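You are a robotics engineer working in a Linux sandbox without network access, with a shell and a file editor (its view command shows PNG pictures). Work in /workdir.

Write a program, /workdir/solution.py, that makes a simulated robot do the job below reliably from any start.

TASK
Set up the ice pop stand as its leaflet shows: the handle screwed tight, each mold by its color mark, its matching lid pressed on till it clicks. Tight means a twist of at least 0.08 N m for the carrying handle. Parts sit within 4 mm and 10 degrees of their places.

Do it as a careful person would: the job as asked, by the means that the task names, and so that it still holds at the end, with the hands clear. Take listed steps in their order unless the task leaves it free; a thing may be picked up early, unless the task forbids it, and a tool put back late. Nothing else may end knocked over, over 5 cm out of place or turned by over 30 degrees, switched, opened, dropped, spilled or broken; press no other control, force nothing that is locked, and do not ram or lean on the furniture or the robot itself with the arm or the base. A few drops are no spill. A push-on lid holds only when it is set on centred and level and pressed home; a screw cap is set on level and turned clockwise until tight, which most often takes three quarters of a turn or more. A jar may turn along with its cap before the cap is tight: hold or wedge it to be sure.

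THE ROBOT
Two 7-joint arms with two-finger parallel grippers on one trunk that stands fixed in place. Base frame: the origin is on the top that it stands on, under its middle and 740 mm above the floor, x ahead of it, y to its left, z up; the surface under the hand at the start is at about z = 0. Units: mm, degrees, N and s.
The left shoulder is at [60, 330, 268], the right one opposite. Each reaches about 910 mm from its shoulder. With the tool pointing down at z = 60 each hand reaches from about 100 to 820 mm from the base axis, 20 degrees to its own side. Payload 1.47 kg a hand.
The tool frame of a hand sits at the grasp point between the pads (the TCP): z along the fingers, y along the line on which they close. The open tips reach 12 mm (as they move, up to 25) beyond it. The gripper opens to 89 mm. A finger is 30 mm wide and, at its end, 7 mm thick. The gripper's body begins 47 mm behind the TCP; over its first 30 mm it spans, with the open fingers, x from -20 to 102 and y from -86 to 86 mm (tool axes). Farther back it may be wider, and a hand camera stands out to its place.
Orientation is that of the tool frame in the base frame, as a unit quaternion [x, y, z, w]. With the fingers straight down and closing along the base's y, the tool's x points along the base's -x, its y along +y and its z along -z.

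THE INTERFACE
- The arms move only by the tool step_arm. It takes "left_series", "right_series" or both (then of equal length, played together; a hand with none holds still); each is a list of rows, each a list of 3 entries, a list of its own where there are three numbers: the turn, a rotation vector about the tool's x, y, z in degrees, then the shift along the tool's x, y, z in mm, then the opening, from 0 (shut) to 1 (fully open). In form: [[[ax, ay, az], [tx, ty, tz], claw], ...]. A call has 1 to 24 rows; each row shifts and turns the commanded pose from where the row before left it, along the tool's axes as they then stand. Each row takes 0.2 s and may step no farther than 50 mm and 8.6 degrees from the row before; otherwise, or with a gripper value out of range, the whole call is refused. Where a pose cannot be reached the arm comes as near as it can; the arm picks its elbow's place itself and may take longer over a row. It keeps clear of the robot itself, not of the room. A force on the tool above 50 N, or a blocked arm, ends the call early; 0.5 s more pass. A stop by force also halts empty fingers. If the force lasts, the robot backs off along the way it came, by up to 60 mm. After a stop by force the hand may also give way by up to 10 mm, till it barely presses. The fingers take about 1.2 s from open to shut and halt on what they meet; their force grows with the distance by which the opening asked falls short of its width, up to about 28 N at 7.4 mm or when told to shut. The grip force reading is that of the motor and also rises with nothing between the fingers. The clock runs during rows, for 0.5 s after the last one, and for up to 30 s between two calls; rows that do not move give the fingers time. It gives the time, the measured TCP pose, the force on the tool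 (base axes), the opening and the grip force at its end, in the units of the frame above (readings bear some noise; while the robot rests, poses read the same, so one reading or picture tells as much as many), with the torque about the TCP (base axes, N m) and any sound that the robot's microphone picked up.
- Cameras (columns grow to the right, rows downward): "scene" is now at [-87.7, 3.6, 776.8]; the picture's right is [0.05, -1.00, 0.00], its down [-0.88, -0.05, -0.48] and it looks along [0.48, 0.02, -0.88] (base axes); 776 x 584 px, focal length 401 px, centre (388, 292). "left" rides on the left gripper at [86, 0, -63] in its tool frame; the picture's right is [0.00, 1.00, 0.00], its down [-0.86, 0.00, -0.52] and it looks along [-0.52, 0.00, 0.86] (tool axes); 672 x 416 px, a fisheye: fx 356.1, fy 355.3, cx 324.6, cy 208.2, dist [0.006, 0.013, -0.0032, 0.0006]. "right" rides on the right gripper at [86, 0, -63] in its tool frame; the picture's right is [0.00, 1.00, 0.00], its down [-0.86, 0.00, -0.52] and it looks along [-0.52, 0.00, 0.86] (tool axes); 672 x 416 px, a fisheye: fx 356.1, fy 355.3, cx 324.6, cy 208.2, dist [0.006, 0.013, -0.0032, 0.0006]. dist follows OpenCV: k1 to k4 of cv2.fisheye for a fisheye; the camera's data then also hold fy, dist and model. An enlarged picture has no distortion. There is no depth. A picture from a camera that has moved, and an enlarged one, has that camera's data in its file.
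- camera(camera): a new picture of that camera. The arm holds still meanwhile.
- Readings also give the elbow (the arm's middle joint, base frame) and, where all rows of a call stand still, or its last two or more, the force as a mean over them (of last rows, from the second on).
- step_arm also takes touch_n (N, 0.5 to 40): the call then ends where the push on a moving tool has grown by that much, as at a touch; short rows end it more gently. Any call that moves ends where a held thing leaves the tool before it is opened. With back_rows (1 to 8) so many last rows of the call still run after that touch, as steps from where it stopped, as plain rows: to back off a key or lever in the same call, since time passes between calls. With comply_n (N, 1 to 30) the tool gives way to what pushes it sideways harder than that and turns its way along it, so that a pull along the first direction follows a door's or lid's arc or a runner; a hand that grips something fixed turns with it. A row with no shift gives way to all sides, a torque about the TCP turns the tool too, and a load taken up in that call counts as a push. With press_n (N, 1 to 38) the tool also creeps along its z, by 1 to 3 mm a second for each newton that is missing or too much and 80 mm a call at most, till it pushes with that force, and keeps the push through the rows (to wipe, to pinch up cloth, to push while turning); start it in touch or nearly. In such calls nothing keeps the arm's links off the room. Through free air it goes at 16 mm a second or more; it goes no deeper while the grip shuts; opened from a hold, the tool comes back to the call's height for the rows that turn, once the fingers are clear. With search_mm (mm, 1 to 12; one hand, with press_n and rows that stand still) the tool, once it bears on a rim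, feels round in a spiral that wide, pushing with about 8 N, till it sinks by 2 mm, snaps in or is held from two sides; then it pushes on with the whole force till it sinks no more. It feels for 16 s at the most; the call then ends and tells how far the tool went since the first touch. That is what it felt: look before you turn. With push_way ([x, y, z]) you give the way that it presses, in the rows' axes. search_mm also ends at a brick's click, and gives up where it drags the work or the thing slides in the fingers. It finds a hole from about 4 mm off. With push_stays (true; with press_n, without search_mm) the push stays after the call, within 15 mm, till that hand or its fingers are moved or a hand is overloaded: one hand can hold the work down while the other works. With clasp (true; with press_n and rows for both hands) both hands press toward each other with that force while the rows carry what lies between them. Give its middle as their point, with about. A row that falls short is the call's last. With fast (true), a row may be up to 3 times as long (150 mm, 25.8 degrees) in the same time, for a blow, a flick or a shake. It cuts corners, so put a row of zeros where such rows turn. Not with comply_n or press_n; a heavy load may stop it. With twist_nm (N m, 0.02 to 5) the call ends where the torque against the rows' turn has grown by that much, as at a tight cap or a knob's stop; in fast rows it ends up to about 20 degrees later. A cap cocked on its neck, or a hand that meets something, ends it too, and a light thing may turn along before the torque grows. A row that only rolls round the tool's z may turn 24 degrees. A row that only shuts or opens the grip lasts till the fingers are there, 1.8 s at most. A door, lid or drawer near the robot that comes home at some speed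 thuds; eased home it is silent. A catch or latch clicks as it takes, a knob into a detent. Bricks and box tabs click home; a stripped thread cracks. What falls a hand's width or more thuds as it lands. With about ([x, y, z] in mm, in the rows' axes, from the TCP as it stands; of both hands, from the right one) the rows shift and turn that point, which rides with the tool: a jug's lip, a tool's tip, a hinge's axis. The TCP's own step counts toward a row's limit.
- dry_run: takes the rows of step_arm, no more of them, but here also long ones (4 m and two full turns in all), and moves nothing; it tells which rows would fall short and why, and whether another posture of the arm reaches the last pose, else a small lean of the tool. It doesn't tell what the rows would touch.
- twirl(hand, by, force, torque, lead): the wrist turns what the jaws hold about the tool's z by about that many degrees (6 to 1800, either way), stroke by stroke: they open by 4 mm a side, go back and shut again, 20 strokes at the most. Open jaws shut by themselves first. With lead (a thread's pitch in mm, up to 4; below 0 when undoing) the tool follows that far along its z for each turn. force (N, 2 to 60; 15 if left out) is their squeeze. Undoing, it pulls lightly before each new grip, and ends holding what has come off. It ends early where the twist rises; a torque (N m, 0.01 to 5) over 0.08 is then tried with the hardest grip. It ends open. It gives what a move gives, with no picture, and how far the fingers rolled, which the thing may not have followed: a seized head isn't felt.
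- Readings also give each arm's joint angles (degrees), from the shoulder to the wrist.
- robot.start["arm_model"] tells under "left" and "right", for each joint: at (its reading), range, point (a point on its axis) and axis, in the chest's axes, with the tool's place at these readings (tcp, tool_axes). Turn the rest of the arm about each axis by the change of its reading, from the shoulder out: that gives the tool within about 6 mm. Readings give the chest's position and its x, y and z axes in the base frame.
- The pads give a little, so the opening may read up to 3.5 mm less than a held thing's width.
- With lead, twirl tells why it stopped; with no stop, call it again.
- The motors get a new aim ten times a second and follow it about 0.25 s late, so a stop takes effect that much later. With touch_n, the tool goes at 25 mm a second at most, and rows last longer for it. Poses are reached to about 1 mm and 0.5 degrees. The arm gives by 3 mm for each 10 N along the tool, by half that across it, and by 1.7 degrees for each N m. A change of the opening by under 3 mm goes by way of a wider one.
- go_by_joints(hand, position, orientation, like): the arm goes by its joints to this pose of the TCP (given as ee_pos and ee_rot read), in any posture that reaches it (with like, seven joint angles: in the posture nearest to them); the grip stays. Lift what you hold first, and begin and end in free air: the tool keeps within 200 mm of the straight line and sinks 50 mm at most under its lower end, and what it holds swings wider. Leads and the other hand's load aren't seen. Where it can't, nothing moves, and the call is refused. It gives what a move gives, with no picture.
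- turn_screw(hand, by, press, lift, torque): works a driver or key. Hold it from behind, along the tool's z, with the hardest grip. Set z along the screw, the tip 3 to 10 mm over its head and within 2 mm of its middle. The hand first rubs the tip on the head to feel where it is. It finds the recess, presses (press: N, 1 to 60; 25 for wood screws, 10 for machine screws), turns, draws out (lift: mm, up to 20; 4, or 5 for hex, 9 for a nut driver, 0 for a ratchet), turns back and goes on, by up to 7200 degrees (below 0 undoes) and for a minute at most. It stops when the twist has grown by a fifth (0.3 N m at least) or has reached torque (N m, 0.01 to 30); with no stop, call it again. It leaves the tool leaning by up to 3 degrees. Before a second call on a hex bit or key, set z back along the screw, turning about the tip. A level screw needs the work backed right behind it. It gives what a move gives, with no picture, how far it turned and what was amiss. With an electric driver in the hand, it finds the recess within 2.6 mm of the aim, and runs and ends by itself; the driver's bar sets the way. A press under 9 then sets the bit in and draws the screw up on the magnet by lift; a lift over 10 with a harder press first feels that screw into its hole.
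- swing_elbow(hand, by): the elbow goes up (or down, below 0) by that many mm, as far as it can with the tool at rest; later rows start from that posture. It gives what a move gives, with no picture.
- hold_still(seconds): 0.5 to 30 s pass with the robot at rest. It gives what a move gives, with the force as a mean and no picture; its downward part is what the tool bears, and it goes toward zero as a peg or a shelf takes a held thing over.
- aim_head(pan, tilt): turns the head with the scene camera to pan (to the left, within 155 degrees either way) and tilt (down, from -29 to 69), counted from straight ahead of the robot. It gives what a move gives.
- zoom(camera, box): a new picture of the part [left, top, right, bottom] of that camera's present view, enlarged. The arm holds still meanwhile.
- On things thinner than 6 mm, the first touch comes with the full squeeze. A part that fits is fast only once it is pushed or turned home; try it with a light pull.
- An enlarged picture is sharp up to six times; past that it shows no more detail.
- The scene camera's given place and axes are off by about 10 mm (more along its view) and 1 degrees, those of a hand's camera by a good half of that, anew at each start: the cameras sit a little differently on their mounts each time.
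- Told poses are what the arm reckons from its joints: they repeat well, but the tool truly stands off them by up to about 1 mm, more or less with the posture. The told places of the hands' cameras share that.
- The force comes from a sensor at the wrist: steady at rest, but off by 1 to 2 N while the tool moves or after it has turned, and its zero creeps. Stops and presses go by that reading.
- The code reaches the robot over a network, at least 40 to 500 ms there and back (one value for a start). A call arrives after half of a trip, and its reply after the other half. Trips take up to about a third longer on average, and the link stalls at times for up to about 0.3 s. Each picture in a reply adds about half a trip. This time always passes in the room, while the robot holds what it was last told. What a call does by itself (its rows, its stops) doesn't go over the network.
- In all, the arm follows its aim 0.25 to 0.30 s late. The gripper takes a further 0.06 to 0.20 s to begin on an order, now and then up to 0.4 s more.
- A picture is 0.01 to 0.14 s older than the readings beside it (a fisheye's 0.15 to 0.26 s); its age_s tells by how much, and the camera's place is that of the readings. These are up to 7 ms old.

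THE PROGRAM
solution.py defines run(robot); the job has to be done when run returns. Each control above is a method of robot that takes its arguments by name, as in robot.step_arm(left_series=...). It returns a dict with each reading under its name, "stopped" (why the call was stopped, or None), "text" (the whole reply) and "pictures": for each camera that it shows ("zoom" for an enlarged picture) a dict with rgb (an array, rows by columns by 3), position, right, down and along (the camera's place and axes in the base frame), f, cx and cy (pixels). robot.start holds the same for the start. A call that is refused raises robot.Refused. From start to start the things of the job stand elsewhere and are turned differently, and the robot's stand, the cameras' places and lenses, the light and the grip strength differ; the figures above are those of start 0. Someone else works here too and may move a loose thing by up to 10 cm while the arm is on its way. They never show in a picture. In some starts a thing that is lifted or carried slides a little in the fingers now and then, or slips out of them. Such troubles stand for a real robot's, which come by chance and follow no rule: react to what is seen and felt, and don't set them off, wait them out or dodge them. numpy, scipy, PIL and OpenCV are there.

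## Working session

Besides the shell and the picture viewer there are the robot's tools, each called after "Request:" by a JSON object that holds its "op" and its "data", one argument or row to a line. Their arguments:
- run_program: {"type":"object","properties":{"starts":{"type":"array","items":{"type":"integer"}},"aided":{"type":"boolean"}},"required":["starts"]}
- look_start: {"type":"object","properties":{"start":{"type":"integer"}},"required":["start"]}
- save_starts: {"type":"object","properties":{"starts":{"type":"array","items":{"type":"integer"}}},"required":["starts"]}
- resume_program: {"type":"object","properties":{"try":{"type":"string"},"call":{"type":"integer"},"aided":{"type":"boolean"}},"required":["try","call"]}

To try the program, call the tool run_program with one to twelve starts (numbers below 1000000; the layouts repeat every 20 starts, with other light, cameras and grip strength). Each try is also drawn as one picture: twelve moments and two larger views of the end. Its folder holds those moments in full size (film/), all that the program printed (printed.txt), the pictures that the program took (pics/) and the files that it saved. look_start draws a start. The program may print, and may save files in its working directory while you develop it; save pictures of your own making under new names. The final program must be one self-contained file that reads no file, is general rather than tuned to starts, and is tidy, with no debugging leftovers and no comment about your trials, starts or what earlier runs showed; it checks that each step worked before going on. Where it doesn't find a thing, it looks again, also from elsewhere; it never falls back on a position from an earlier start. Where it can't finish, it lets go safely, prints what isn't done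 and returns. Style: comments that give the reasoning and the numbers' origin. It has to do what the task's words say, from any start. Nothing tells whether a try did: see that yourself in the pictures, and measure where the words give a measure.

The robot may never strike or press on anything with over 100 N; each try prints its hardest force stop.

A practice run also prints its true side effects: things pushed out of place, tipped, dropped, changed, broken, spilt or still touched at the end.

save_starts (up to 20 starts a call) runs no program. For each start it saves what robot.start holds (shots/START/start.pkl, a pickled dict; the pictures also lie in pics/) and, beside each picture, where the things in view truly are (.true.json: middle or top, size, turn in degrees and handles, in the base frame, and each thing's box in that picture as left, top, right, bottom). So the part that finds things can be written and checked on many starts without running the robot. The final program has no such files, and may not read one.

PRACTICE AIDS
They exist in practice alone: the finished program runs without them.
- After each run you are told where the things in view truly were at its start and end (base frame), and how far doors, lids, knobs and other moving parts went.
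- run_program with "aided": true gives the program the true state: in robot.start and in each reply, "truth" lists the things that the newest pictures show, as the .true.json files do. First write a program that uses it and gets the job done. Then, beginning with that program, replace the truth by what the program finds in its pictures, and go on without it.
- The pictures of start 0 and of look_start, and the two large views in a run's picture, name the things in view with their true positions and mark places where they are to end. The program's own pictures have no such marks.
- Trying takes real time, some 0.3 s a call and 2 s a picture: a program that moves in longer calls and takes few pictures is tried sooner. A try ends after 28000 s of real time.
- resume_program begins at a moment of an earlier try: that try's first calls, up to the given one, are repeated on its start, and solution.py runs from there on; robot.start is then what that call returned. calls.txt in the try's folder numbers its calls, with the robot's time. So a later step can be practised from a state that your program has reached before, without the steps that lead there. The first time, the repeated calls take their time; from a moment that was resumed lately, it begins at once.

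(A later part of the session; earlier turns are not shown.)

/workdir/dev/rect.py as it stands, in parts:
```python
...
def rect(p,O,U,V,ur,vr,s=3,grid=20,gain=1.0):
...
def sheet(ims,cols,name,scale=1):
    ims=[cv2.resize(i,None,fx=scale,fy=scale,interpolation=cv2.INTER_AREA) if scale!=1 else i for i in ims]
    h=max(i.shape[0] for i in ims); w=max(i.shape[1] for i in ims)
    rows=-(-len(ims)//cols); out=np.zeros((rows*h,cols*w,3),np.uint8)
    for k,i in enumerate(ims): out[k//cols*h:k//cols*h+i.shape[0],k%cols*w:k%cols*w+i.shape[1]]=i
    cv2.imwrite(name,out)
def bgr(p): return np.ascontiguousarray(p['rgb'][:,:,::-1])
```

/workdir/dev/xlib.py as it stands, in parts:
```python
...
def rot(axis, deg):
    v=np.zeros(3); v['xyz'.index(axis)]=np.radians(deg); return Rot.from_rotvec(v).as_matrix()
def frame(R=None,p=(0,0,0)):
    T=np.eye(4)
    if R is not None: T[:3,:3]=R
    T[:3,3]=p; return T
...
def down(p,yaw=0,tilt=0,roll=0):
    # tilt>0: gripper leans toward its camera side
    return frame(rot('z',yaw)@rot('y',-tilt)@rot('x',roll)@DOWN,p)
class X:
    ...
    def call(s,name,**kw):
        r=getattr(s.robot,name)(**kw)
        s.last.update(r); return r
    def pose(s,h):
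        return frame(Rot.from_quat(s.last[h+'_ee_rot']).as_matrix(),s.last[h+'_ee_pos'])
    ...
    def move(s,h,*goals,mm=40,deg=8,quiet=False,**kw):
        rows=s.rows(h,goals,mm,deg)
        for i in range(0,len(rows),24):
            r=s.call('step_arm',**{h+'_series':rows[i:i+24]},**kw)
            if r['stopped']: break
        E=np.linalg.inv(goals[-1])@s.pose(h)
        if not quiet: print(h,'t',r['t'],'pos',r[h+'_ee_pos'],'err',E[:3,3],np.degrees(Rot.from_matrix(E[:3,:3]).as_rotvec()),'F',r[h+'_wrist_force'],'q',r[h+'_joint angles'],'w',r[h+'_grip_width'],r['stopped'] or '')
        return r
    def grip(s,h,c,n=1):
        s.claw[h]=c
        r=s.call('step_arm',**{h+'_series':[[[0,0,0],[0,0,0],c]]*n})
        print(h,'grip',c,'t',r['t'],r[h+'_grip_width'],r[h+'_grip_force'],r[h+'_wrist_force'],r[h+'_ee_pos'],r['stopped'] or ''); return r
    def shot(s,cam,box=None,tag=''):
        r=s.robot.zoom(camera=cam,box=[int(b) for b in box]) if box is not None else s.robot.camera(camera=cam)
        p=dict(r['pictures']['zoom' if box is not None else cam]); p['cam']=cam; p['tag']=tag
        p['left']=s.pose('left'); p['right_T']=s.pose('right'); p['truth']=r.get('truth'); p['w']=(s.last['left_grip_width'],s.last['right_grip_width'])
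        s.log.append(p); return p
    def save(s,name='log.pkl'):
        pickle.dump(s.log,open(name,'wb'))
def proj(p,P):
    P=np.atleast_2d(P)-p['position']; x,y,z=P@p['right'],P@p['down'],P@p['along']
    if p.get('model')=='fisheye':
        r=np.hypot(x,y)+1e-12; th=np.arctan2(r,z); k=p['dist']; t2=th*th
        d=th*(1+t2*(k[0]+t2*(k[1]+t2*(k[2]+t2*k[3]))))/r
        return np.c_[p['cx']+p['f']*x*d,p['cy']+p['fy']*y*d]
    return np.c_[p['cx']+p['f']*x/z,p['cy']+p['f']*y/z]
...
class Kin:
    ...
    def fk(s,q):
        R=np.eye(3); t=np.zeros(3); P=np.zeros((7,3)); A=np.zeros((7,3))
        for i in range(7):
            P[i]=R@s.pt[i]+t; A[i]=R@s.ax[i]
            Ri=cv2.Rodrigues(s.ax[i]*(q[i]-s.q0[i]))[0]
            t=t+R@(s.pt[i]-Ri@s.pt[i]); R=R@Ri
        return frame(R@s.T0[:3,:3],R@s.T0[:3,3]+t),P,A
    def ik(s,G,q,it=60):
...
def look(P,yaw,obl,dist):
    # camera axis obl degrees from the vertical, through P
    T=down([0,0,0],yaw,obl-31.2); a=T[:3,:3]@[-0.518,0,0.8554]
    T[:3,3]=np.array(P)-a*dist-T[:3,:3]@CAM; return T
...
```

```bash
cd /workdir
cat > dev/e4.py <<'E'
def brief(r,h='right'):
    o='left' if h=='right' else 'right'
    print('   |',' | '.join(l for l in r['text'].split('\n') if not any(k in l for k in('elbow','chest','head pan','joint','ee_rot',o+'_')))[:900])
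def tr(x=0,y=0,z=0): return frame(None,[x,y,z])
def run(robot):
    x=X(robot); print(robot.start.keys())
    x.last.update(x.call('hold_still',seconds=0.5)); x.claw['right']=0.65
    S=np.array([303,-7,37.])
    x.move('right',down([330,-150,300],-150))
    x.move('left',down([330,200,280],60),down([380,196,200],-3))
    x.grip('left',0.66)
    a=rot('z',-3)@[-1,0,0]; rim=np.array([391,195,21])+42.5*a
    Mf=frame(np.c_[np.cross([0,0,1],a),[0,0,1],a],rim)
    G=down(rim-55*a+[0,0,16],-3)
    x.move('left',tr(z=80)@G); x.shot('left')
    x.move('left',G,mm=10); x.grip('left',0); x.shot('left')
    AM=np.linalg.inv(x.pose('left'))@Mf
    x.move('left',tr(z=150)@G,mm=25); x.shot('left')
    A=down([330,190,190],90,-55)
    x.move('left',down([330,200,200],45,-20),A); x.shot('left')
    Mf=x.pose('left')@AM
    B=down(Mf[:3,3]+Mf[:3,2]*2,90,50)
    x.move('right',down([330,-100,300],-270),frame(B[:3,:3],B[:3,3]+Mf[:3,2]*70)); x.shot('right'); x.shot('scene',[250,150,450,300])
    r=x.move('right',B,mm=10); x.shot('right'); x.shot('left')
    r=x.grip('right',0); print(r['text'])
    x.grip('left',0.66); x.shot('right')
    BM=np.linalg.inv(x.pose('right'))@Mf
    x.move('left',x.pose('left')@tr(z=-70),mm=15)
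    x.move('left',down([300,300,280],90))
    def place(slot,yaw,z): 
        return frame(rot('z',yaw),[slot[0],slot[1],z])
    slot=S+rot('z',-1)@[32,-66,0]
    def tool(z):
        best=None
        for yw in(-1+90,-1-90):
            T=place(slot,yw,z)@np.linalg.inv(BM)
            if T[0,0]>0: return T
    x.move('right',down([320,100,290],-230,20),tool(290))
    x.move('right',tool(37+85+6),mm=25); x.shot('right'); x.shot('scene',[310,220,460,332])
    r=x.move('right',tool(80),mm=5,touch_n=4); brief(r); x.shot('right')
    x.grip('right',0.60); x.shot('right')
    x.move('right',tr(z=100)@x.pose('right'),mm=15); x.shot('right'); x.shot('scene',[310,220,460,332])
    x.save()
E
cat dev/xlib.py dev/e4.py > solution.py
```

```text
(no output)
```

Request:
{"op": "resume_program", "data": {
  "try": "006_start6",
  "call": 28,
  "aided": true
}}

```text
start 6: the program ran to its end; ended at 188 s after 35 calls; force stops 0; side effects: none; picture: runs/007_start6/film.png
truly, at the start (base frame, mm): pop stand middle [303.0, -7.0, 25.0], turned -90.0 degrees; pop mold middle [267.0, 203.0, 21.0], turned -93.0 degrees; pop mold middle [391.0, 195.0, 21.0], turned -93.0 degrees; pop mold middle [332.0, 285.0, 21.0], turned -93.0 degrees; pop mold middle [446.0, 278.0, 21.0], turned -93.0 degrees; pop mold middle [286.0, -170.0, 21.0], turned -90.0 degrees; pop mold middle [371.0, -256.0, 21.0], turned -90.0 degrees; stick lid middle [410.0, 83.0, 71.0], turned -90.0 degrees; stick lid middle [410.0, 7.0, 71.0], turned -90.0 degrees; stick lid middle [410.0, -69.0, 71.0], turned -90.0 degrees; stick lid middle [478.0, 83.0, 71.0], turned -90.0 degrees; stick lid middle [478.0, 7.0, 71.0], turned -90.0 degrees; stick lid middle [478.0, -69.0, 71.0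], turned -90.0 degrees; carrying handle middle [466.0, -192.0, 82.0], turned 16.0 degrees; lid rack middle [449.0, 7.0, 40.0], turned -90.0 degrees; ice pop leaflet middle [620.0, -7.0, 133.0], turned -90.0 degrees
truly, at the end (base frame, mm): pop stand middle [303.0, -7.0, 25.0], turned -91.0 degrees; pop mold middle [267.0, 203.0, 21.0], turned -93.0 degrees; pop mold middle [334.0, -72.0, 50.0], turned 88.0 degrees; pop mold middle [332.0, 285.0, 21.0], turned -93.0 degrees; pop mold middle [446.0, 278.0, 21.0], turned -93.0 degrees; pop mold middle [286.0, -170.0, 21.0], turned -90.0 degrees; pop mold middle [371.0, -256.0, 21.0], turned -90.0 degrees; stick lid middle [410.0, 83.0, 71.0], turned -90.0 degrees; stick lid middle [410.0, 7.0, 71.0], turned -90.0 degrees; stick lid middle [410.0, -69.0, 71.0], turned -90.0 degrees; stick lid middle [478.0, 83.0, 71.0], turned -90.0 degrees; stick lid middle [478.0, 7.0, 71.0], turned -90.0 degrees; stick lid middle [478.0, -69.0, 71.0], turned -90.0 degrees; carrying handle middle [303.0, -7.0, 109.0], turned -25.0 degrees; lid rack middle [449.0, 7.0, 40.0], turned -90.0 degrees; handle board middle [374.0, -213.0, 16.0], turned -90.0 degrees
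-0.1, 1.1] [330.6, 144.0, 228.8] 
t: 170.8
left_ee_pos: [330.4, 190.1, 190.1]
left_ee_rot: [-0.627, 0.629, -0.324, -0.327]
left_wrist_force: [-0.8, 0.5, -0.4]
left_mean force: [-0.56, 0.48, -0.14]
left_ft_torque: [-0.16, -0.04, -0.11]
left_grip_width: 42.1
left_grip_force: 27.0
left_joint angles: [28.8, -33.8, -35.7, 162.4, 43.9, 57.5, -119.9]
left_elbow: [-37.0, 418.1, 535.0]
right_ee_pos: [330.6, 144.0, 228.8]
right_ee_rot: [0.642, -0.639, -0.298, -0.299]
right_wrist_force: [0.9, -0.1, 1.1]
right_mean force: [0.65, -0.03, 0.98]
right_ft_torque: [-0.09, -0.01, -0.02]
right_grip_width: 45.6
right_grip_force: 27.3
right_joint angles: [19.4, -2.2, 36.5, 132.1, 80.9, 26.7, 77.5]
right_elbow: [78.9, -290.0, 562.1]
right joints allow a turn about the tool's z of: [90.0, -250.0]
chest position: [0.1, 0.2, 267.8]
chest axes: [[1.0, 0.0, 0.0], [0.0, 1.0, 0.0], [0.0, 0.0, 1.0]]
head pan, tilt: [3.1, 57.7]
left grip 0.66 t 172.1 58.9 0.1 [0.0, 0.6, 0.0] [330.4, 190.1, 190.1] 
left t 174.0 pos [331.0, 247.6, 230.3] err [-0.3  -0.24 -0.16] [ 0.  0. -0.] F [0.4, 0.7, 0.0] q [20.9, -37.4, -39.3, 156.1, 33.3, 69.8, -115.9] w 58.9 
left t 176.1 pos [299.2, 299.9, 280.7] err [ 0.1  0.8 -0.7] [ 0.16  0.32 -0.4 ] F [0.1, 0.4, -0.2] q [8.6, -48.9, -1.2, 147.3, -0.6, 81.4, -81.7] w 58.9 
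right t 179.6 pos [334.6, -74.1, 292.0] err [ 0.31  0.41 -0.15] [ 0.1  -0.29 -0.08] F [-0.1, 0.3, -0.2] q [10.5, -11.0, 24.0, 115.8, 13.3, 87.4, 32.0] w 45.6 
right t 181.7 pos [334.2, -73.3, 129.7] err [-0.   -0.38  0.24] [-0.01  0.05 -0.06] F [-0.4, 0.3, -0.3] q [11.7, -1.1, 26.3, 134.0, 11.5, 59.4, 31.5] w 45.6 
right t 183.7 pos [335.5, -73.3, 116.7] err [ -7.94  -0.43 -33.87] [-0.01  0.05 -0.06] F [0.2, -0.2, -0.1] q [11.8, 0.7, 26.3, 134.6, 10.9, 57.2, 31.7] w 45.6 stopped in row 5 (right hand): the force on the tool changed by as much as was asked; the commanded pose now lies on the row's line, as far along as the tool got
   | t: 183.7 | right_ee_pos: [335.5, -73.3, 116.7] | right_wrist_force: [0.2, -0.2, -0.1] | right_ft_torque: [0.03, 0.05, -0.01] | right_grip_width: 45.6 | right_grip_force: 26.9 | stopped in row 5 (right hand): the force on the tool changed by as much as was asked; the commanded pose now lies on the row's line, as far along as the tool got
right grip 0.6 t 185.4 53.2 0.0 [0.2, -0.3, 0.1] [335.6, -73.2, 116.9] 
right t 187.7 pos [335.5, -73.3, 217.6] err [-0.28  0.1  -0.65] [ 0.    0.11 -0.  ] F [0.1, -0.1, -0.2] q [11.4, -8.6, 24.8, 125.8, 13.0, 74.7, 31.3] w 53.2
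```

```bash
cd /workdir && head -1 runs/007_start6/printed.txt | cut -c1-900; python3 - <<'E'
import sys; sys.path.insert(0,'/workdir/dev')
from rect import *
L=pickle.load(open('runs/007_start6/log.pkl','rb'))
print(len(L))
sheet([cv2.resize(bgr(L[i]),(672,416)) for i in (0,1,3,4,5,6,7,8,9,10,11,14)],3,'pics/a.png',0.7)
E
```

```text
dict_keys(['stopped', 'text', 't', 'left_ee_pos', 'left_ee_rot', 'left_wrist_force', 'left_ft_torque', 'left_grip_width', 'left_grip_force', 'left_joint angles', 'left_elbow', 'right_ee_pos', 'right_ee_rot', 'right_wrist_force', 'right_ft_torque', 'right_grip_width', 'right_grip_force', 'right_joint angles', 'right_elbow', "right joints allow a turn about the tool's z of", 'chest position', 'chest axes', 'head pan, tilt', 'truth', 'pictures', 'arm_model'])
15
```

View /workdir/pics/a.png

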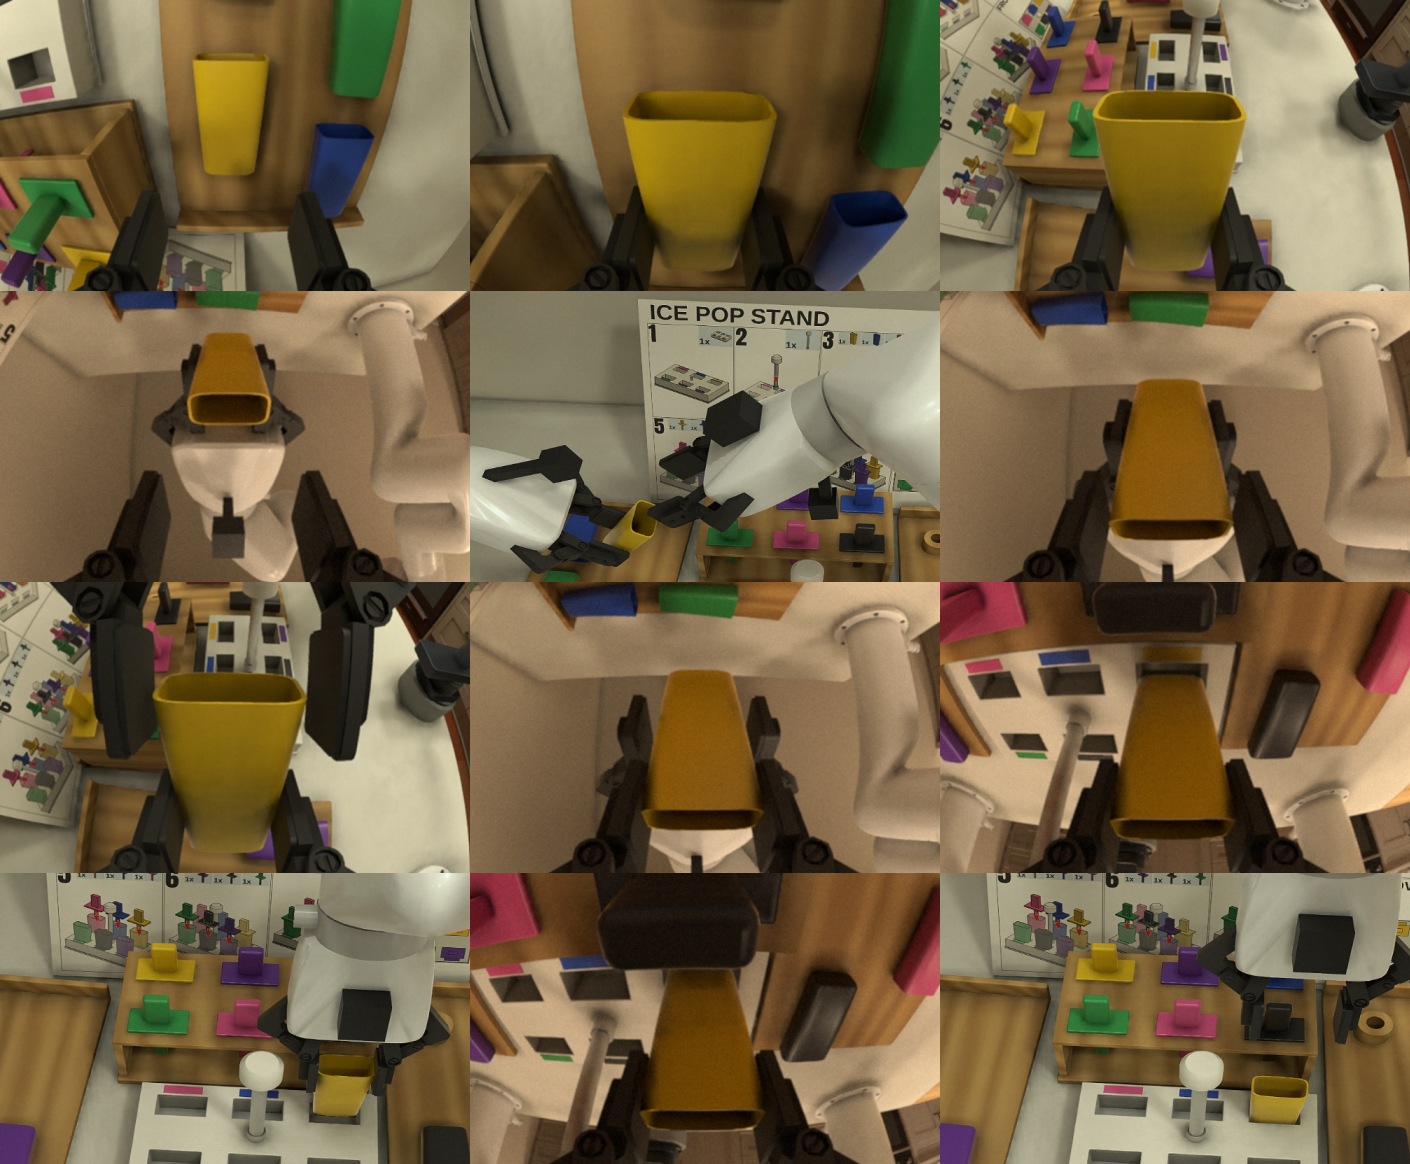

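```bash
cd /workdir
cat > dev/e5.py <<'E'
def brief(r,h='right'):
    o='left' if h=='right' else 'right'
    print('   |',' | '.join(l for l in r['text'].split('\n') if not any(k in l for k in('elbow','chest','head pan','joint','ee_rot',o+'_')))[:900])
def tr(x=0,y=0,z=0): return frame(None,[x,y,z])
def zz(x,cam,P,half,tag=''):
    p=x.shot(cam); u=proj(p,P)[0]; x.log.pop()
    return x.shot(cam,[u[0]-half,u[1]-half,u[0]+half,u[1]+half],tag)
def run(robot):
    x=X(robot)
    x.last.update(x.call('hold_still',seconds=0.5)); x.claw['right']=0.5
    S=np.array([303,-7,37.])
    x.move('right',down([400,0,280],-90),down([478,83,220],0,15)); x.shot('right')
    G=down([478,83,117],0,15)
    x.move('right',G,mm=15); x.move('right',G); x.shot('right'); x.grip('right',0); x.shot('right')
    Lf=frame(None,[478,83,80]); BL=np.linalg.inv(x.pose('right'))@Lf
    r=x.move('right',tr(z=75)@G,mm=10); x.shot('right')
    def tool(p,yaw): return frame(rot('z',yaw),p)@np.linalg.inv(BL)
    x.move('right',tr(z=170)@G,tool([330,0,270],0))
    x.move('left',look([330,0,262],90,88,200)); zz(x,'left',[330,0,260],110,'lid side')
    x.move('right',tool([330,0,270],-90)); zz(x,'left',[330,0,260],110,'lid front');  zz(x,'left',[330,0,268],60,'lid front')
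    x.move('right',tool([330,0,270],-180)); zz(x,'left',[330,0,268],60,'lid side')
    x.move('left',down([300,300,280],90))
    m=np.array([334.3,-72.5,92.5])
    x.move('right',tool(m+[3,0,170],-181),tool(m+[3,0,70],-181)); x.shot('right')
    x.move('right',tool(m+[0,0,15],-181),mm=10); x.shot('right'); x.shot('scene',[350,250,440,317])
    for z in (10,8,7,6,5,4,3,2,1,0,-1,-2,-3,-4,-5,-6,-7,-8,-9):
        x.move('right',tool(m+[0,0,z],-181),quiet=True); r=x.last; print(z,r['right_ee_pos'],r['right_wrist_force'],r['text'].split('\n')[-1] if 'head pan' not in r['text'].split('\n')[-1] else '')
        if r['right_wrist_force'][2]>35: break
    x.shot('right'); x.shot('scene',[350,250,440,317])
    x.grip('right',0.45)
    x.move('right',tr(z=100)@x.pose('right'),mm=15); x.shot('right'); x.shot('scene',[350,250,440,317])
    x.save()
E
cat dev/xlib.py dev/e5.py > solution.py
```

```text
(no output)
```

Request:
{"op": "resume_program", "data": {
  "try": "007_start6",
  "call": 61,
  "aided": true
}}

```text
start 6: the program crashed; ended at 206 s after 14 calls; force stops 0; side effects: pop lid yellow is still touched; picture: runs/008_start6/film.png
truly, at the start (base frame, mm): pop stand middle [303.0, -7.0, 25.0], turned -90.0 degrees; pop mold middle [267.0, 203.0, 21.0], turned -93.0 degrees; pop mold middle [391.0, 195.0, 21.0], turned -93.0 degrees; pop mold middle [332.0, 285.0, 21.0], turned -93.0 degrees; pop mold middle [446.0, 278.0, 21.0], turned -93.0 degrees; pop mold middle [286.0, -170.0, 21.0], turned -90.0 degrees; pop mold middle [371.0, -256.0, 21.0], turned -90.0 degrees; stick lid middle [410.0, 83.0, 71.0], turned -90.0 degrees; stick lid middle [410.0, 7.0, 71.0], turned -90.0 degrees; stick lid middle [410.0, -69.0, 71.0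], turned -90.0 degrees; stick lid middle [478.0, 83.0, 71.0], turned -90.0 degrees; stick lid middle [478.0, 7.0, 71.0], turned -90.0 degrees; stick lid middle [478.0, -69.0, 71.0], turned -90.0 degrees; carrying handle middle [466.0, -192.0, 82.0], turned 16.0 degrees; lid rack middle [449.0, 7.0, 40.0], turned -90.0 degrees; ice pop leaflet middle [620.0, -7.0, 133.0], turned -90.0 degrees
truly, at the end (base frame, mm): pop stand middle [303.0, -7.0, 25.0], turned -91.0 degrees; pop mold middle [267.0, 203.0, 21.0], turned -93.0 degrees; pop mold middle [303.0, -72.0, 48.0], turned 90.0 degrees; pop mold middle [332.0, 285.0, 21.0], turned -93.0 degrees; pop mold middle [446.0, 278.0, 21.0], turned -93.0 degrees; pop mold middle [286.0, -170.0, 21.0], turned -90.0 degrees; pop mold middle [371.0, -256.0, 21.0], turned -90.0 degrees; stick lid middle [410.0, 83.0, 71.0], turned -90.0 degrees; stick lid middle [410.0, 7.0, 71.0], turned -90.0 degrees; stick lid middle [410.0, -69.0, 71.0], turned -90.0 degrees; stick lid middle [333.0, -1.0, 264.0], turned -90.0 degrees; stick lid middle [478.0, 7.0, 71.0], turned -90.0 degrees; stick lid middle [478.0, -69.0, 71.0], turned -90.0 degrees; carrying handle middle [303.0, -7.0, 109.0], turned -25.0 degrees; mold board middle [356.0, 240.0, 16.0], turned -93.0 degrees; lid rack middle [449.0, 7.0, 40.0], turned -90.0 degrees
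right t 194.0 pos [477.4, 83.3, 220.5] err [ 0.45  0.3  -0.64] [-0.11 -0.06  0.01] F [0.9, -0.5, 0.9] q [19.6, 18.2, 32.6, 101.1, -25.8, 56.0, -116.7] w 44.3 
right t 196.3 pos [478.1, 82.4, 116.6] err [ 0.01 -0.6   0.41] [0.13 0.05 0.1 ] F [0.8, -0.9, 0.6] q [22.0, 26.2, 28.6, 107.5, -34.6, 43.8, -108.7] w 44.3 
right t 197.2 pos [479.0, 82.6, 117.8] err [-1.17 -0.4  -0.51] [ 0.01 -0.06  0.11] F [0.4, -0.6, 0.8] q [21.9, 26.2, 28.6, 107.3, -34.5, 44.0, -108.9] w 44.3 
right grip 0 t 198.9 21.9 27.9 [0.6, -0.5, 1.0] [479.1, 83.8, 117.9] 
right t 201.4 pos [477.0, 82.3, 191.8] err [ 1.02 -0.7  -0.07] [0.01 0.05 0.11] F [0.5, -0.8, 0.2] q [19.7, 19.9, 32.1, 103.6, -27.8, 52.6, -114.7] w 21.9 
right t 204.1 pos [331.4, -0.1, 308.0] err [-0.32 -0.9  -0.02] [0.02 0.11 0.11] F [0.8, -0.3, 0.7] q [19.3, -20.7, 32.3, 124.4, -0.8, 63.7, -128.8] w 21.9 
left t 205.7 pos [309.1, 160.8, 284.8] err [-124.73   20.9   230.15] [-0.79 36.02 -0.6 ] F [0.3, 9.2, -6.3] q [11.3, -26.4, 28.3, 129.5, -4.3, 86.9, -52.7] w 88.8 
Traceback (most recent call last):
  File "solution.py", line 117, in run
    x.move('left',look([330,0,262],90,88,200)); zz(x,'left',[330,0,260],110,'lid side')
                                                ~~^^^^^^^^^^^^^^^^^^^^^^^^^^^^^^^^^^^^^
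  File "solution.py", line 105, in zz
    return x.shot(cam,[u[0]-half,u[1]-half,u[0]+half,u[1]+half],tag)
           ~~~~~~^^^^^^^^^^^^^^^^^^^^^^^^^^^^^^^^^^^^^^^^^^^^^^^^^^^
  File "solution.py", line 45, in shot
    r=s.robot.zoom(camera=cam,box=[int(b) for b in box]) if box is not None else s.robot.camera(camera=cam)
      ~~~~~~~~~~~~^^^^^^^^^^^^^^^^^^^^^^^^^^^^^^^^^^^^^^
Refused: -557 is not a number from 0 to 416
```

```bash
cd /workdir && tail -4 runs/007_start6/calls.txt
```

```text
60 185.5 s camera
61 187.7 s step_arm
62 187.8 s camera
63 188.0 s zoom
```

View /workdir/runs/008_start6/film.png

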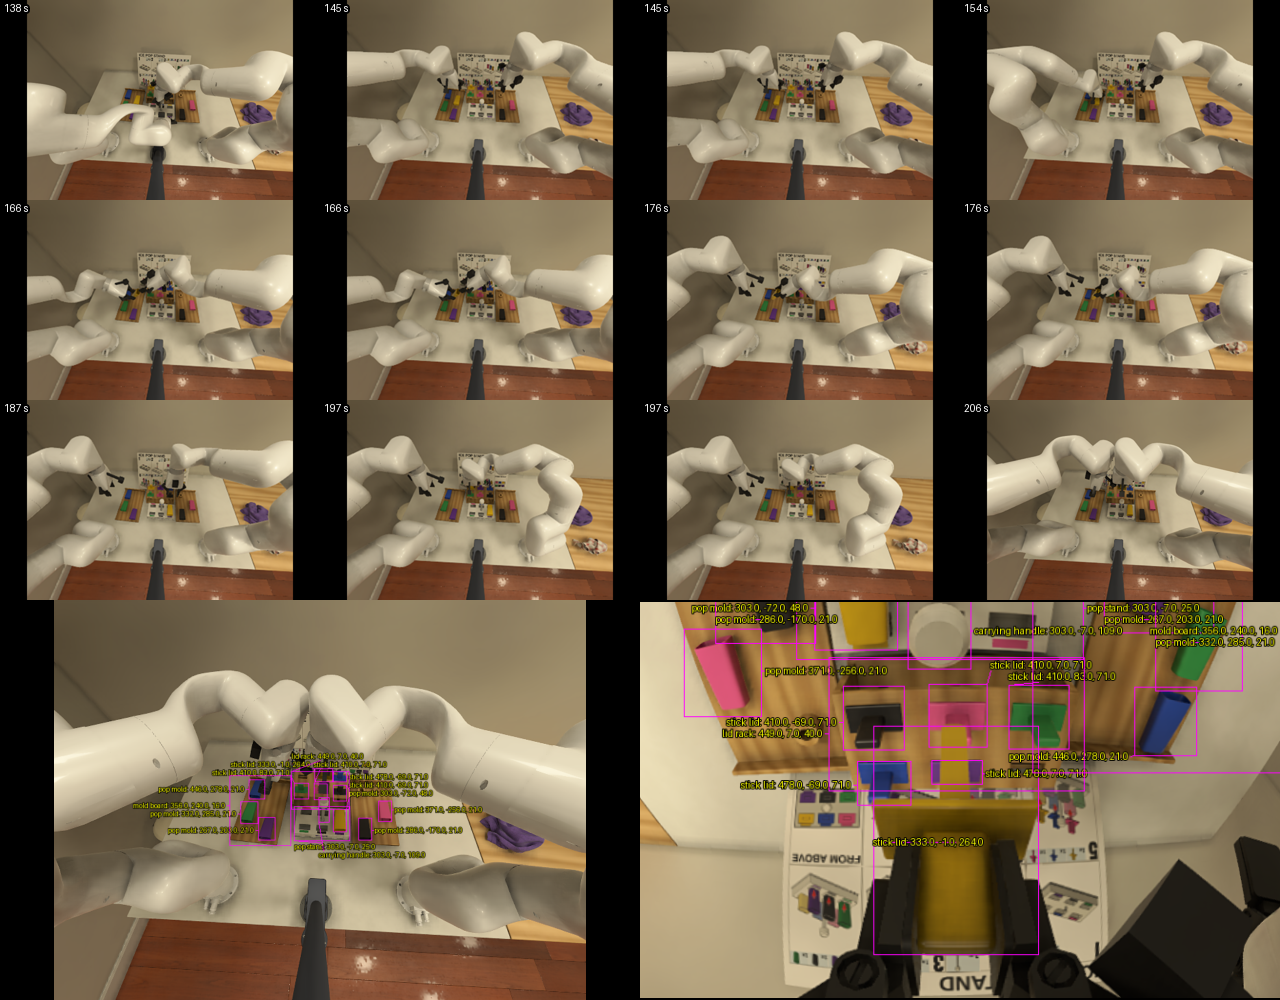

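```bash
cd /workdir && cat runs/007_start6/calls.txt | sed -n '26,64p' | tr '\n' ';'; echo; tail -18 runs/008_start6/calls.txt | tr '\n' ';'; ls runs/008_start6/pics; sed -n 2,16p runs/007_start6/printed.txt | cut -c1-200
```

```text
26 136.4 s zoom;27 137.5 s step_arm;28 138.6 s step_arm;29 139.8 s hold_still;30 141.3 s step_arm;31 145.4 s step_arm;32 147.5 s step_arm;33 148.7 s step_arm;34 148.9 s camera;35 151.4 s step_arm;36 153.9 s step_arm;37 154.0 s camera;38 156.2 s step_arm;39 156.3 s camera;40 160.1 s step_arm;41 160.2 s camera;42 165.6 s step_arm;43 165.8 s camera;44 165.9 s zoom;45 168.3 s step_arm;46 168.5 s camera;47 168.7 s camera;48 170.8 s step_arm;49 172.1 s step_arm;50 172.2 s camera;51 174.0 s step_arm;52 176.1 s step_arm;53 179.6 s step_arm;54 181.7 s step_arm;55 181.8 s camera;56 182.0 s zoom;57 183.7 s step_arm;58 183.8 s camera;59 185.4 s step_arm;60 185.5 s camera;61 187.7 s step_arm;62 187.8 s camera;63 188.0 s zoom;
57 183.3 s step_arm;58 183.5 s camera;59 185.1 s step_arm;60 185.2 s camera;61 187.3 s step_arm;62 188.4 s hold_still;63 194.0 s step_arm;64 194.1 s camera;65 196.3 s step_arm;66 197.2 s step_arm;67 197.4 s camera;68 198.9 s step_arm;69 199.1 s camera;70 201.4 s step_arm;71 201.5 s camera;72 204.1 s step_arm;73 205.7 s step_arm;74 205.8 s camera;079_right.json
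079_right.png
083_right.json
083_right.png
085_right.json
085_right.png
087_right.json
087_right.png
090_left.json
090_left.png
right t 141.3 pos [329.4, -150.8, 300.1] err [-0.92  0.39 -0.1 ] [ 0.02  0.36 -0.02] F [-0.1, 0.0, -0.5] q [23.9, -31.1, 7.7, 133.5, 4.0, 77.2, -0.4] w 57.5 
left t 145.4 pos [380.5, 195.6, 199.6] err [-0.52 -0.37  0.4 ] [-0.22  0.35 -0.02] F [0.3, 0.7, 0.2] q [42.3, -22.9, -18.1, 143.1, -8.2, 59.3, -153.2] w 88.8 
left grip 0.66 t 147.5 58.9 0.0 [-0.2, 0.4, 0.2] [379.4, 195.7, 199.4] 
left t 148.7 pos [403.6, 194.0, 117.4] err [-0.14 -0.34 -0.4 ] [0.12 0.11 0.32] F [0.1, 0.6, 0.0] q [43.1, -9.7, -21.7, 146.7, -5.1, 42.5, -157.9] w 58.9 
left t 151.4 pos [404.0, 193.7, 36.8] err [-0.55 -0.62  0.2 ] [-0.01 -0.34 -0.14] F [-0.2, 0.3, 0.2] q [43.4, 4.2, -21.2, 149.9, 3.4, 25.8, -163.7] w 58.9 
left grip 0 t 153.9 42.1 27.1 [0.0, 0.4, 0.4] [403.9, 193.6, 37.0] 
left t 156.2 pos [403.5, 194.3, 186.8] err [-0.02 -0.04  0.2 ] [ 0.23 -0.12 -0.14] F [-0.3, 0.3, -0.2] q [41.4, -17.5, -19.0, 141.0, -6.7, 55.7, -155.9] w 42.1 
left t 160.1 pos [330.7, 190.4, 190.5] err [ 0.18 -0.7  -0.61] [-0.11 -0.09 -0.15] F [0.1, 0.5, -0.1] q [28.8, -33.9, -35.7, 162.4, 44.0, 57.4, -119.8] w 42.1 
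right t 165.6 pos [329.8, 104.7, 287.1] err [-0.82  0.14 -0.57] [0.06 0.06 0.33] F [-0.1, -0.1, 1.2] q [16.5, -15.9, 31.7, 135.4, 73.2, 39.3, 87.6] w 57.5 
right t 168.3 pos [330.0, 144.9, 228.6] err [-0.26 -0.07  0.3 ] [ 0.15 -0.01 -0.07] F [-0.3, -0.1, 1.3] q [19.5, -2.1, 36.6, 132.1, 81.0, 26.5, 77.6] w 57.5 
right grip 0 t 170.8 45.6 27.3 [0.9, -0.1, 1.1] [330.6, 144.0, 228.8] 
t: 170.8
left_ee_pos: [330.4, 190.1, 190.1]
left_ee_rot: [-0.627, 0.629, -0.324, -0.327]
left_wrist_force: [-0.8, 0.5, -0.4]
```

```bash
cd /workdir
cat > dev/e6.py <<'E'
def tr(x=0,y=0,z=0): return frame(None,[x,y,z])
def run(robot):
    x=X(robot)
    x.last.update(x.call('hold_still',seconds=0.5)); x.claw['right']=0
    BL=np.linalg.inv(down([479.1,83.8,117.9],0,15))@frame(None,[478,83,80])
    x.call('aim_head',pan=0,tilt=45); sc=x.shot('scene')
    c=np.array([260,-60,420.]); v=c-sc['position']; v/=np.linalg.norm(v)
    up=np.array([0,-1.,0]); up-=v*(up@v); up/=np.linalg.norm(up)
    R=np.c_[v,np.cross(up,v),up]
    u=proj(sc,c)[0]
    x.move('right',down([300,-80,400],-90))
    for k,Rk in enumerate((R@rot('z',90),R@rot('z',0),R@rot('z',180))):
        T=frame(Rk,c)@np.linalg.inv(BL)
        if k==0 and T[2,0]<0: pass
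        x.move('right',T); p=x.shot('scene',[u[0]-56,u[1]-42,u[0]+56,u[1]+42],'lid'); p['L']=x.pose('right')@BL
    x.save()
E
cat dev/xlib.py dev/e6.py > solution.py
python3 - <<'E'
import sys; sys.path.insert(0,'/workdir/dev')
from rect import *
st=pickle.load(open('shots/6/start.pkl','rb')); K=Kin(st,'right')
BL=np.linalg.inv(down([479.1,83.8,117.9],0,15))@frame(None,[478,83,80])
c=np.array([260,-60,420.]); v=c-[-60,0,795]; v/=np.linalg.norm(v)
up=np.array([0,-1.,0]); up-=v*(up@v); up/=np.linalg.norm(up)
R=np.c_[v,np.cross(up,v),up]
qq=np.radians([19.3, -20.7, 32.3, 124.4, -0.8, 63.7, -128.8])
for g in [down([300,-80,400],-90)]+[frame(R@rot('z',a),c)@np.linalg.inv(BL) for a in (90,0,180)]:
    T=K.fk(qq)[0]; rv=Rot.from_matrix(T[:3,:3].T@g[:3,:3]).as_rotvec()
    for u in np.linspace(0,1,30)[1:]:
        qq,ok=K.ik(frame(T[:3,:3]@Rot.from_rotvec(rv*u).as_matrix(),T[:3,3]+(g[:3,3]-T[:3,3])*u),qq)
    print(ok,np.degrees(qq),K.fk(qq)[1][[3,5]].ravel())
E
```

```text
True [  1.74 -29.28  30.98 111.07  14.63  94.46 -59.47] [ -44.74 -305.91  545.43  234.45 -118.55  646.79]
False [  68.99  -99.94  -43.03  181.      1.89    2.78 -175.  ] [ -12.36 -618.29  255.07  151.41 -328.07  365.84]
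True [ 53.12 -82.92 -16.97 168.72  33.67  32.32 -96.09] [ -98.48 -566.65  353.78  136.07 -323.64  449.96]
False [  59.61 -116.    -99.04  181.    -68.69   46.33 -175.  ] [ -26.59 -580.15  131.98  193.1  -345.    272.57]
```

```bash
cd /workdir && python3 - <<'E'
import sys; sys.path.insert(0,'/workdir/dev')
from rect import *
st=pickle.load(open('shots/6/start.pkl','rb')); K=Kin(st,'right')
BL=np.linalg.inv(down([479.1,83.8,117.9],0,15))@frame(None,[478,83,80])
c=np.array([330,40,400.]); v=c-[-60,0,795]; v/=np.linalg.norm(v)
up=np.array([0,-1.,0]); up-=v*(up@v); up/=np.linalg.norm(up)
R=np.c_[v,np.cross(up,v),up]
qq=np.radians([19.3, -20.7, 32.3, 124.4, -0.8, 63.7, -128.8])
for g in [down([330,-40,380],-90)]+[frame(R@rot('z',a),c)@np.linalg.inv(BL) for a in (0,-90,-180)]:
    T=K.fk(qq)[0]; rv=Rot.from_matrix(T[:3,:3].T@g[:3,:3]).as_rotvec()
    for u in np.linspace(0,1,30)[1:]:
        qq,ok=K.ik(frame(T[:3,:3]@Rot.from_rotvec(rv*u).as_matrix(),T[:3,3]+(g[:3,3]-T[:3,3])*u),qq)
    print(ok,np.degrees(qq),K.fk(qq)[1][[3,5]].ravel(),np.degrees(np.linalg.norm(rv)))
E
sed -i 's/\[260,-60,420.\]/[330,40,400.]/; s/down(\[300,-80,400\],-90)/down([330,-40,380],-90)/; s/(R@rot(.z.,90),R@rot(.z.,0),R@rot(.z.,180))/(R,R@rot("z",-90),R@rot("z",-180))/' dev/e6.py; cat dev/xlib.py dev/e6.py > solution.py
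```

```text
True [  2.28 -19.59  35.94 107.32  11.36  88.79 -53.64] [   0.71 -301.28  558.15  268.74  -85.02  626.8 ] 90.90006953828822
True [  39.41  -39.32   -6.16  152.58   97.63   46.74 -160.12] [ -48.58 -426.36  527.62  232.84 -226.59  462.7 ] 89.01244483006981
True [ 39.76 -23.84 -18.44 140.87  80.96  74.89 -71.18] [  14.69 -389.14  556.    322.23 -247.02  463.59] 89.9999860741842
True [ 42.11 -15.46 -25.12 146.3   97.88  91.75   0.9 ] [  51.12 -367.92  562.94  336.17 -255.94  391.1 ] 90.00680256683547
```

Request:
{"op": "resume_program", "data": {
  "try": "008_start6",
  "call": 72
}}

```text
start 6: the program ran to its end; ended at 220 s after 10 calls; force stops 0; side effects: pop lid yellow is still touched; picture: runs/009_start6/film.png
truly, at the start (base frame, mm): pop stand middle [303.0, -7.0, 25.0], turned -90.0 degrees; pop mold middle [267.0, 203.0, 21.0], turned -93.0 degrees; pop mold middle [391.0, 195.0, 21.0], turned -93.0 degrees; pop mold middle [332.0, 285.0, 21.0], turned -93.0 degrees; pop mold middle [446.0, 278.0, 21.0], turned -93.0 degrees; pop mold middle [286.0, -170.0, 21.0], turned -90.0 degrees; pop mold middle [371.0, -256.0, 21.0], turned -90.0 degrees; stick lid middle [410.0, 83.0, 71.0], turned -90.0 degrees; stick lid middle [410.0, 7.0, 71.0], turned -90.0 degrees; stick lid middle [410.0, -69.0, 71.0], turned -90.0 degrees; stick lid middle [478.0, 83.0, 71.0], turned -90.0 degrees; stick lid middle [478.0, 7.0, 71.0], turned -90.0 degrees; stick lid middle [478.0, -69.0, 71.0], turned -90.0 degrees; carrying handle middle [466.0, -192.0, 82.0], turned 16.0 degrees; lid rack middle [449.0, 7.0, 40.0], turned -90.0 degrees; ice pop leaflet middle [620.0, -7.0, 133.0], turned -90.0 degrees
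truly, at the end (base frame, mm): pop stand middle [303.0, -7.0, 25.0], turned -91.0 degrees; pop mold middle [267.0, 203.0, 21.0], turned -93.0 degrees; pop mold middle [303.0, -72.0, 48.0], turned 90.0 degrees; pop mold middle [332.0, 285.0, 21.0], turned -93.0 degrees; pop mold middle [446.0, 278.0, 21.0], turned -93.0 degrees; pop mold middle [286.0, -170.0, 21.0], turned -90.0 degrees; pop mold middle [371.0, -256.0, 21.0], turned -90.0 degrees; stick lid middle [410.0, 83.0, 71.0], turned -90.0 degrees; stick lid middle [410.0, 7.0, 71.0], turned -90.0 degrees; stick lid middle [410.0, -69.0, 71.0], turned -90.0 degrees; stick lid middle [328.0, 50.0, 399.0], turned 0.0 degrees; stick lid middle [478.0, 7.0, 71.0], turned -90.0 degrees; stick lid middle [478.0, -69.0, 71.0], turned -90.0 degrees; carrying handle middle [303.0, -7.0, 109.0], turned -25.0 degrees; mold board middle [356.0, 240.0, 16.0], turned -93.0 degrees; lid rack middle [449.0, 7.0, 40.0], turned -90.0 degrees
right t 209.7 pos [329.2, -39.7, 380.8] err [ 0.3 -0.8 -0.8] [-0.24  0.08 -0.16] F [0.5, -0.2, -0.1] q [2.1, -19.9, 36.1, 107.5, 11.6, 88.6, -53.9] w 21.9 
right t 212.8 pos [333.8, 1.5, 397.0] err [-1.17 -0.22 -0.56] [0.06 0.05 0.31] F [0.1, -0.9, -1.5] q [39.3, -39.2, -6.2, 152.6, 97.7, 46.8, -160.2] w 21.9 
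right t 216.1 pos [331.8, 2.8, 397.5] err [ 0.74 -0.38  0.4 ] [ 0.21 -0.23 -0.27] F [-0.1, -0.7, -0.1] q [38.6, -23.4, -17.5, 140.5, 81.1, 75.6, -71.7] w 21.9 
right t 219.4 pos [329.6, 2.7, 398.2] err [-0.35  0.75  0.74] [-0.02  0.17 -0.15] F [-0.2, -0.6, 1.5] q [39.4, -15.5, -22.4, 146.6, 98.3, 92.0, 0.6] w 21.9
```

```bash
cd /workdir; python3 - <<'E'
import sys,glob; sys.path.insert(0,'/workdir/dev')
from rect import *
L=pickle.load(open(sorted(glob.glob('runs/009*/log.pkl'))[0],'rb'))
ims=[]
for p in L[1:]:
    T=p['L']; U=T[:3,0] if abs(T[:3,0]@p['along'])<.5 else T[:3,1]
    ims.append(rect(p,T[:3,3],U,-T[:3,2],(-45,45),(-45,85),6,10,1.3))
sheet(ims,3,'pics/a.png')
E
```

```text
(no output)
```

View /workdir/pics/a.png

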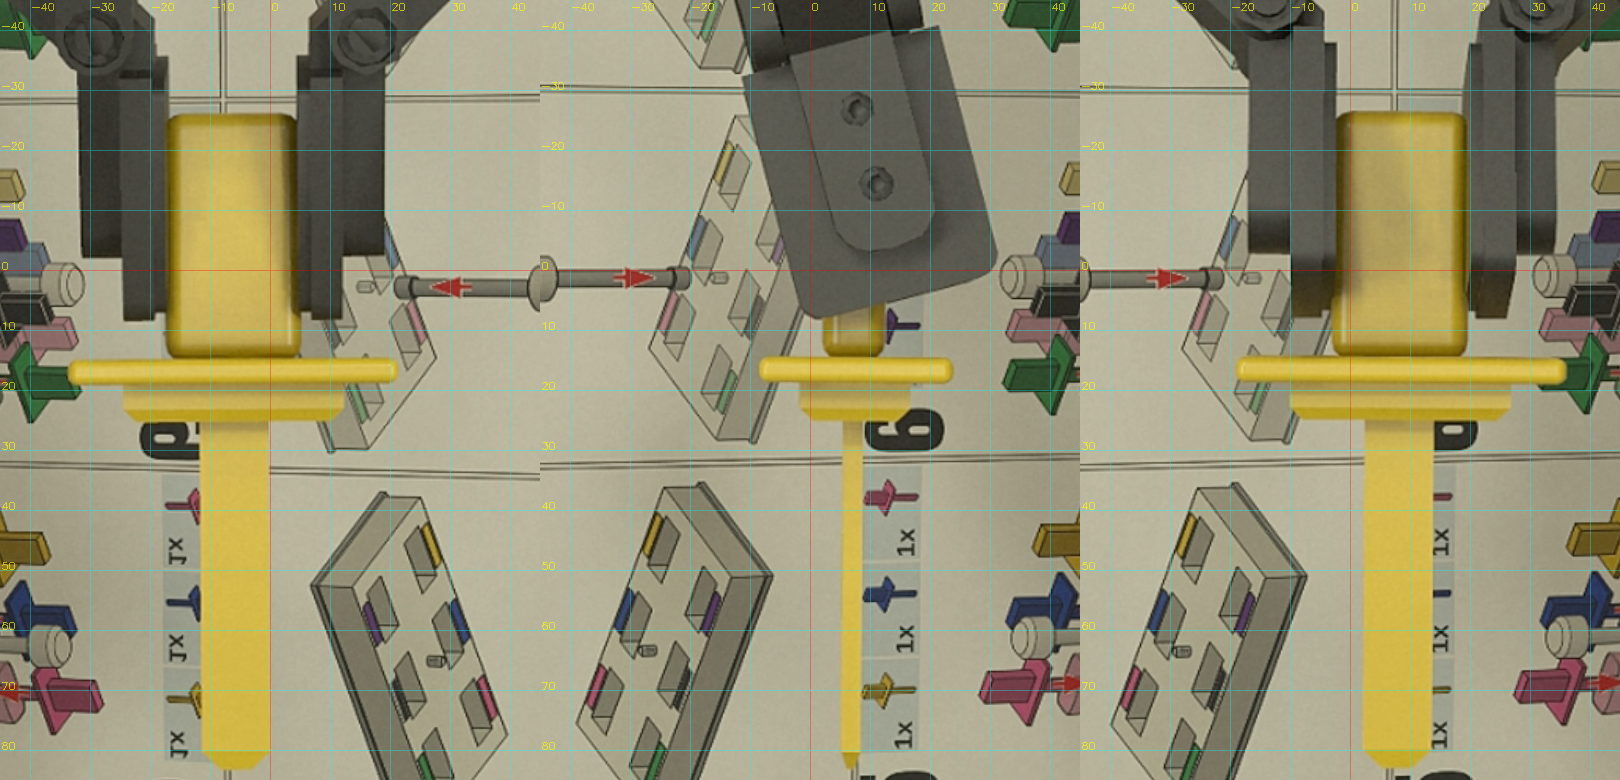

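```bash
cd /workdir
cat > dev/c1.py <<'E'
import sys; sys.path.insert(0,'/workdir/dev')
from rect import *
names=['purple','yellow','green','blue','black','pink']
out={}
for s in range(20):
    d=pickle.load(open(f'shots/{s}/start.pkl','rb')); T=json.load(open(f'shots/{s}/pics/000_scene.true.json'))['things']
    M=[t['centre'] for t in T if t['name']=='pop mold']
    for cam,p in d['pictures'].items():
        im=p['rgb'].astype(float); H,W=im.shape[:2]
        f=im.reshape(-1,3); sat=1-f.min(1)/(f.max(1)+1); 
        ok=(sat<0.45)&(f.max(1)<250); w=f[ok]; w=w[w.sum(1)>np.percentile(w.sum(1),60)]; w=np.median(w,0)
        row={}
        pts={n:np.array(m)+[0,0,10] for n,m in zip(names,M)}
        pts['wood']=np.array(M[0])*0.5+np.array(M[3])*0.5; pts['wood']=np.array(M[0])+[-10,65,-11]; pts['wood2']=np.array(M[4])+[85,0,-11]
        for n,P in pts.items():
            u=proj(p,P)[0].round().astype(int)
            if 3<u[0]<W-3 and 3<u[1]<H-3:
                c=np.median(im[u[1]-2:u[1]+3,u[0]-2:u[0]+3].reshape(-1,3),0); out.setdefault(n,[]).append((c,w,s,cam))
        if s in(0,2,6,14,15,9): print(s,cam,w,(f.max(1)>252).mean().round(2))
for n,v in out.items():
    c=np.array([a[0]/a[1] for a in v]); hsv=cv2.cvtColor(c[None].astype(np.float32),cv2.COLOR_RGB2HSV)[0]
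    if n=='pink': hsv[:,0]=(hsv[:,0]+90)%360-90
    print(n,len(v),'H',np.percentile(hsv[:,0],[0,5,50,95,100]),'S',np.percentile(hsv[:,1],[0,5,50,95,100]),'V',np.percentile(hsv[:,2],[0,5,50,95,100]))
E
python3 dev/c1.py
```

```text
0 scene [187. 175. 145.] 0.0
0 right [198. 188. 154.] 0.0
0 left [162. 159. 128.] 0.0
2 scene [216. 208. 177.] 0.02
2 right [208. 191. 153.] 0.0
2 left [192. 170. 133.] 0.0
6 scene [173. 171. 146.] 0.0
6 right [198. 168. 130.] 0.0
6 left [151. 143. 115.] 0.0
9 scene [176. 165. 142.] 0.0
9 right [164. 154. 131.] 0.0
9 left [165. 158. 136.] 0.0
14 scene [236. 207. 168.] 0.33
14 right [215. 201. 169.] 0.0
14 left [205. 185. 154.] 0.0
15 scene [184. 177. 154.] 0.0
15 right [181. 173. 146.] 0.0
15 left [185. 177. 151.] 0.0
purple 32 H [ 28.2  264.78 267.62 288.19 323.38] S [0.26 0.43 0.62 0.65 0.67] V [0.44 0.51 0.66 0.75 0.94]
yellow 52 H [36.8  44.07 47.87 49.63 54.6 ] S [0.6  0.74 0.86 0.92 0.93] V [0.48 0.63 0.85 1.05 1.11]
green 38 H [ 38.4  102.36 133.93 136.71 138.37] S [0.48 0.54 0.61 0.64 0.65] V [0.39 0.44 0.58 0.69 0.85]
blue 49 H [  2.38 109.49 226.93 227.91 228.1 ] S [0.17 0.53 0.73 0.76 0.76] V [0.31 0.46 0.65 0.81 0.86]
black 37 H [  8.95  19.81 262.81 348.36 353.74] S [0.01 0.02 0.05 0.5  0.51] V [0.2  0.2  0.23 0.62 0.7 ]
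pink 47 H [-47.98 -32.05 -28.32   9.38  26.59] S [0.45 0.51 0.58 0.6  0.61] V [0.53 0.66 0.97 1.19 1.28]
wood 30 H [31.69 32.1  34.48 36.61 36.69] S [0.48 0.5  0.53 0.58 0.59] V [0.55 0.59 0.67 0.81 0.88]
wood2 52 H [31.78 32.52 34.52 36.52 37.14] S [0.45 0.46 0.51 0.56 0.57] V [0.57 0.62 0.82 0.99 1.02]
```

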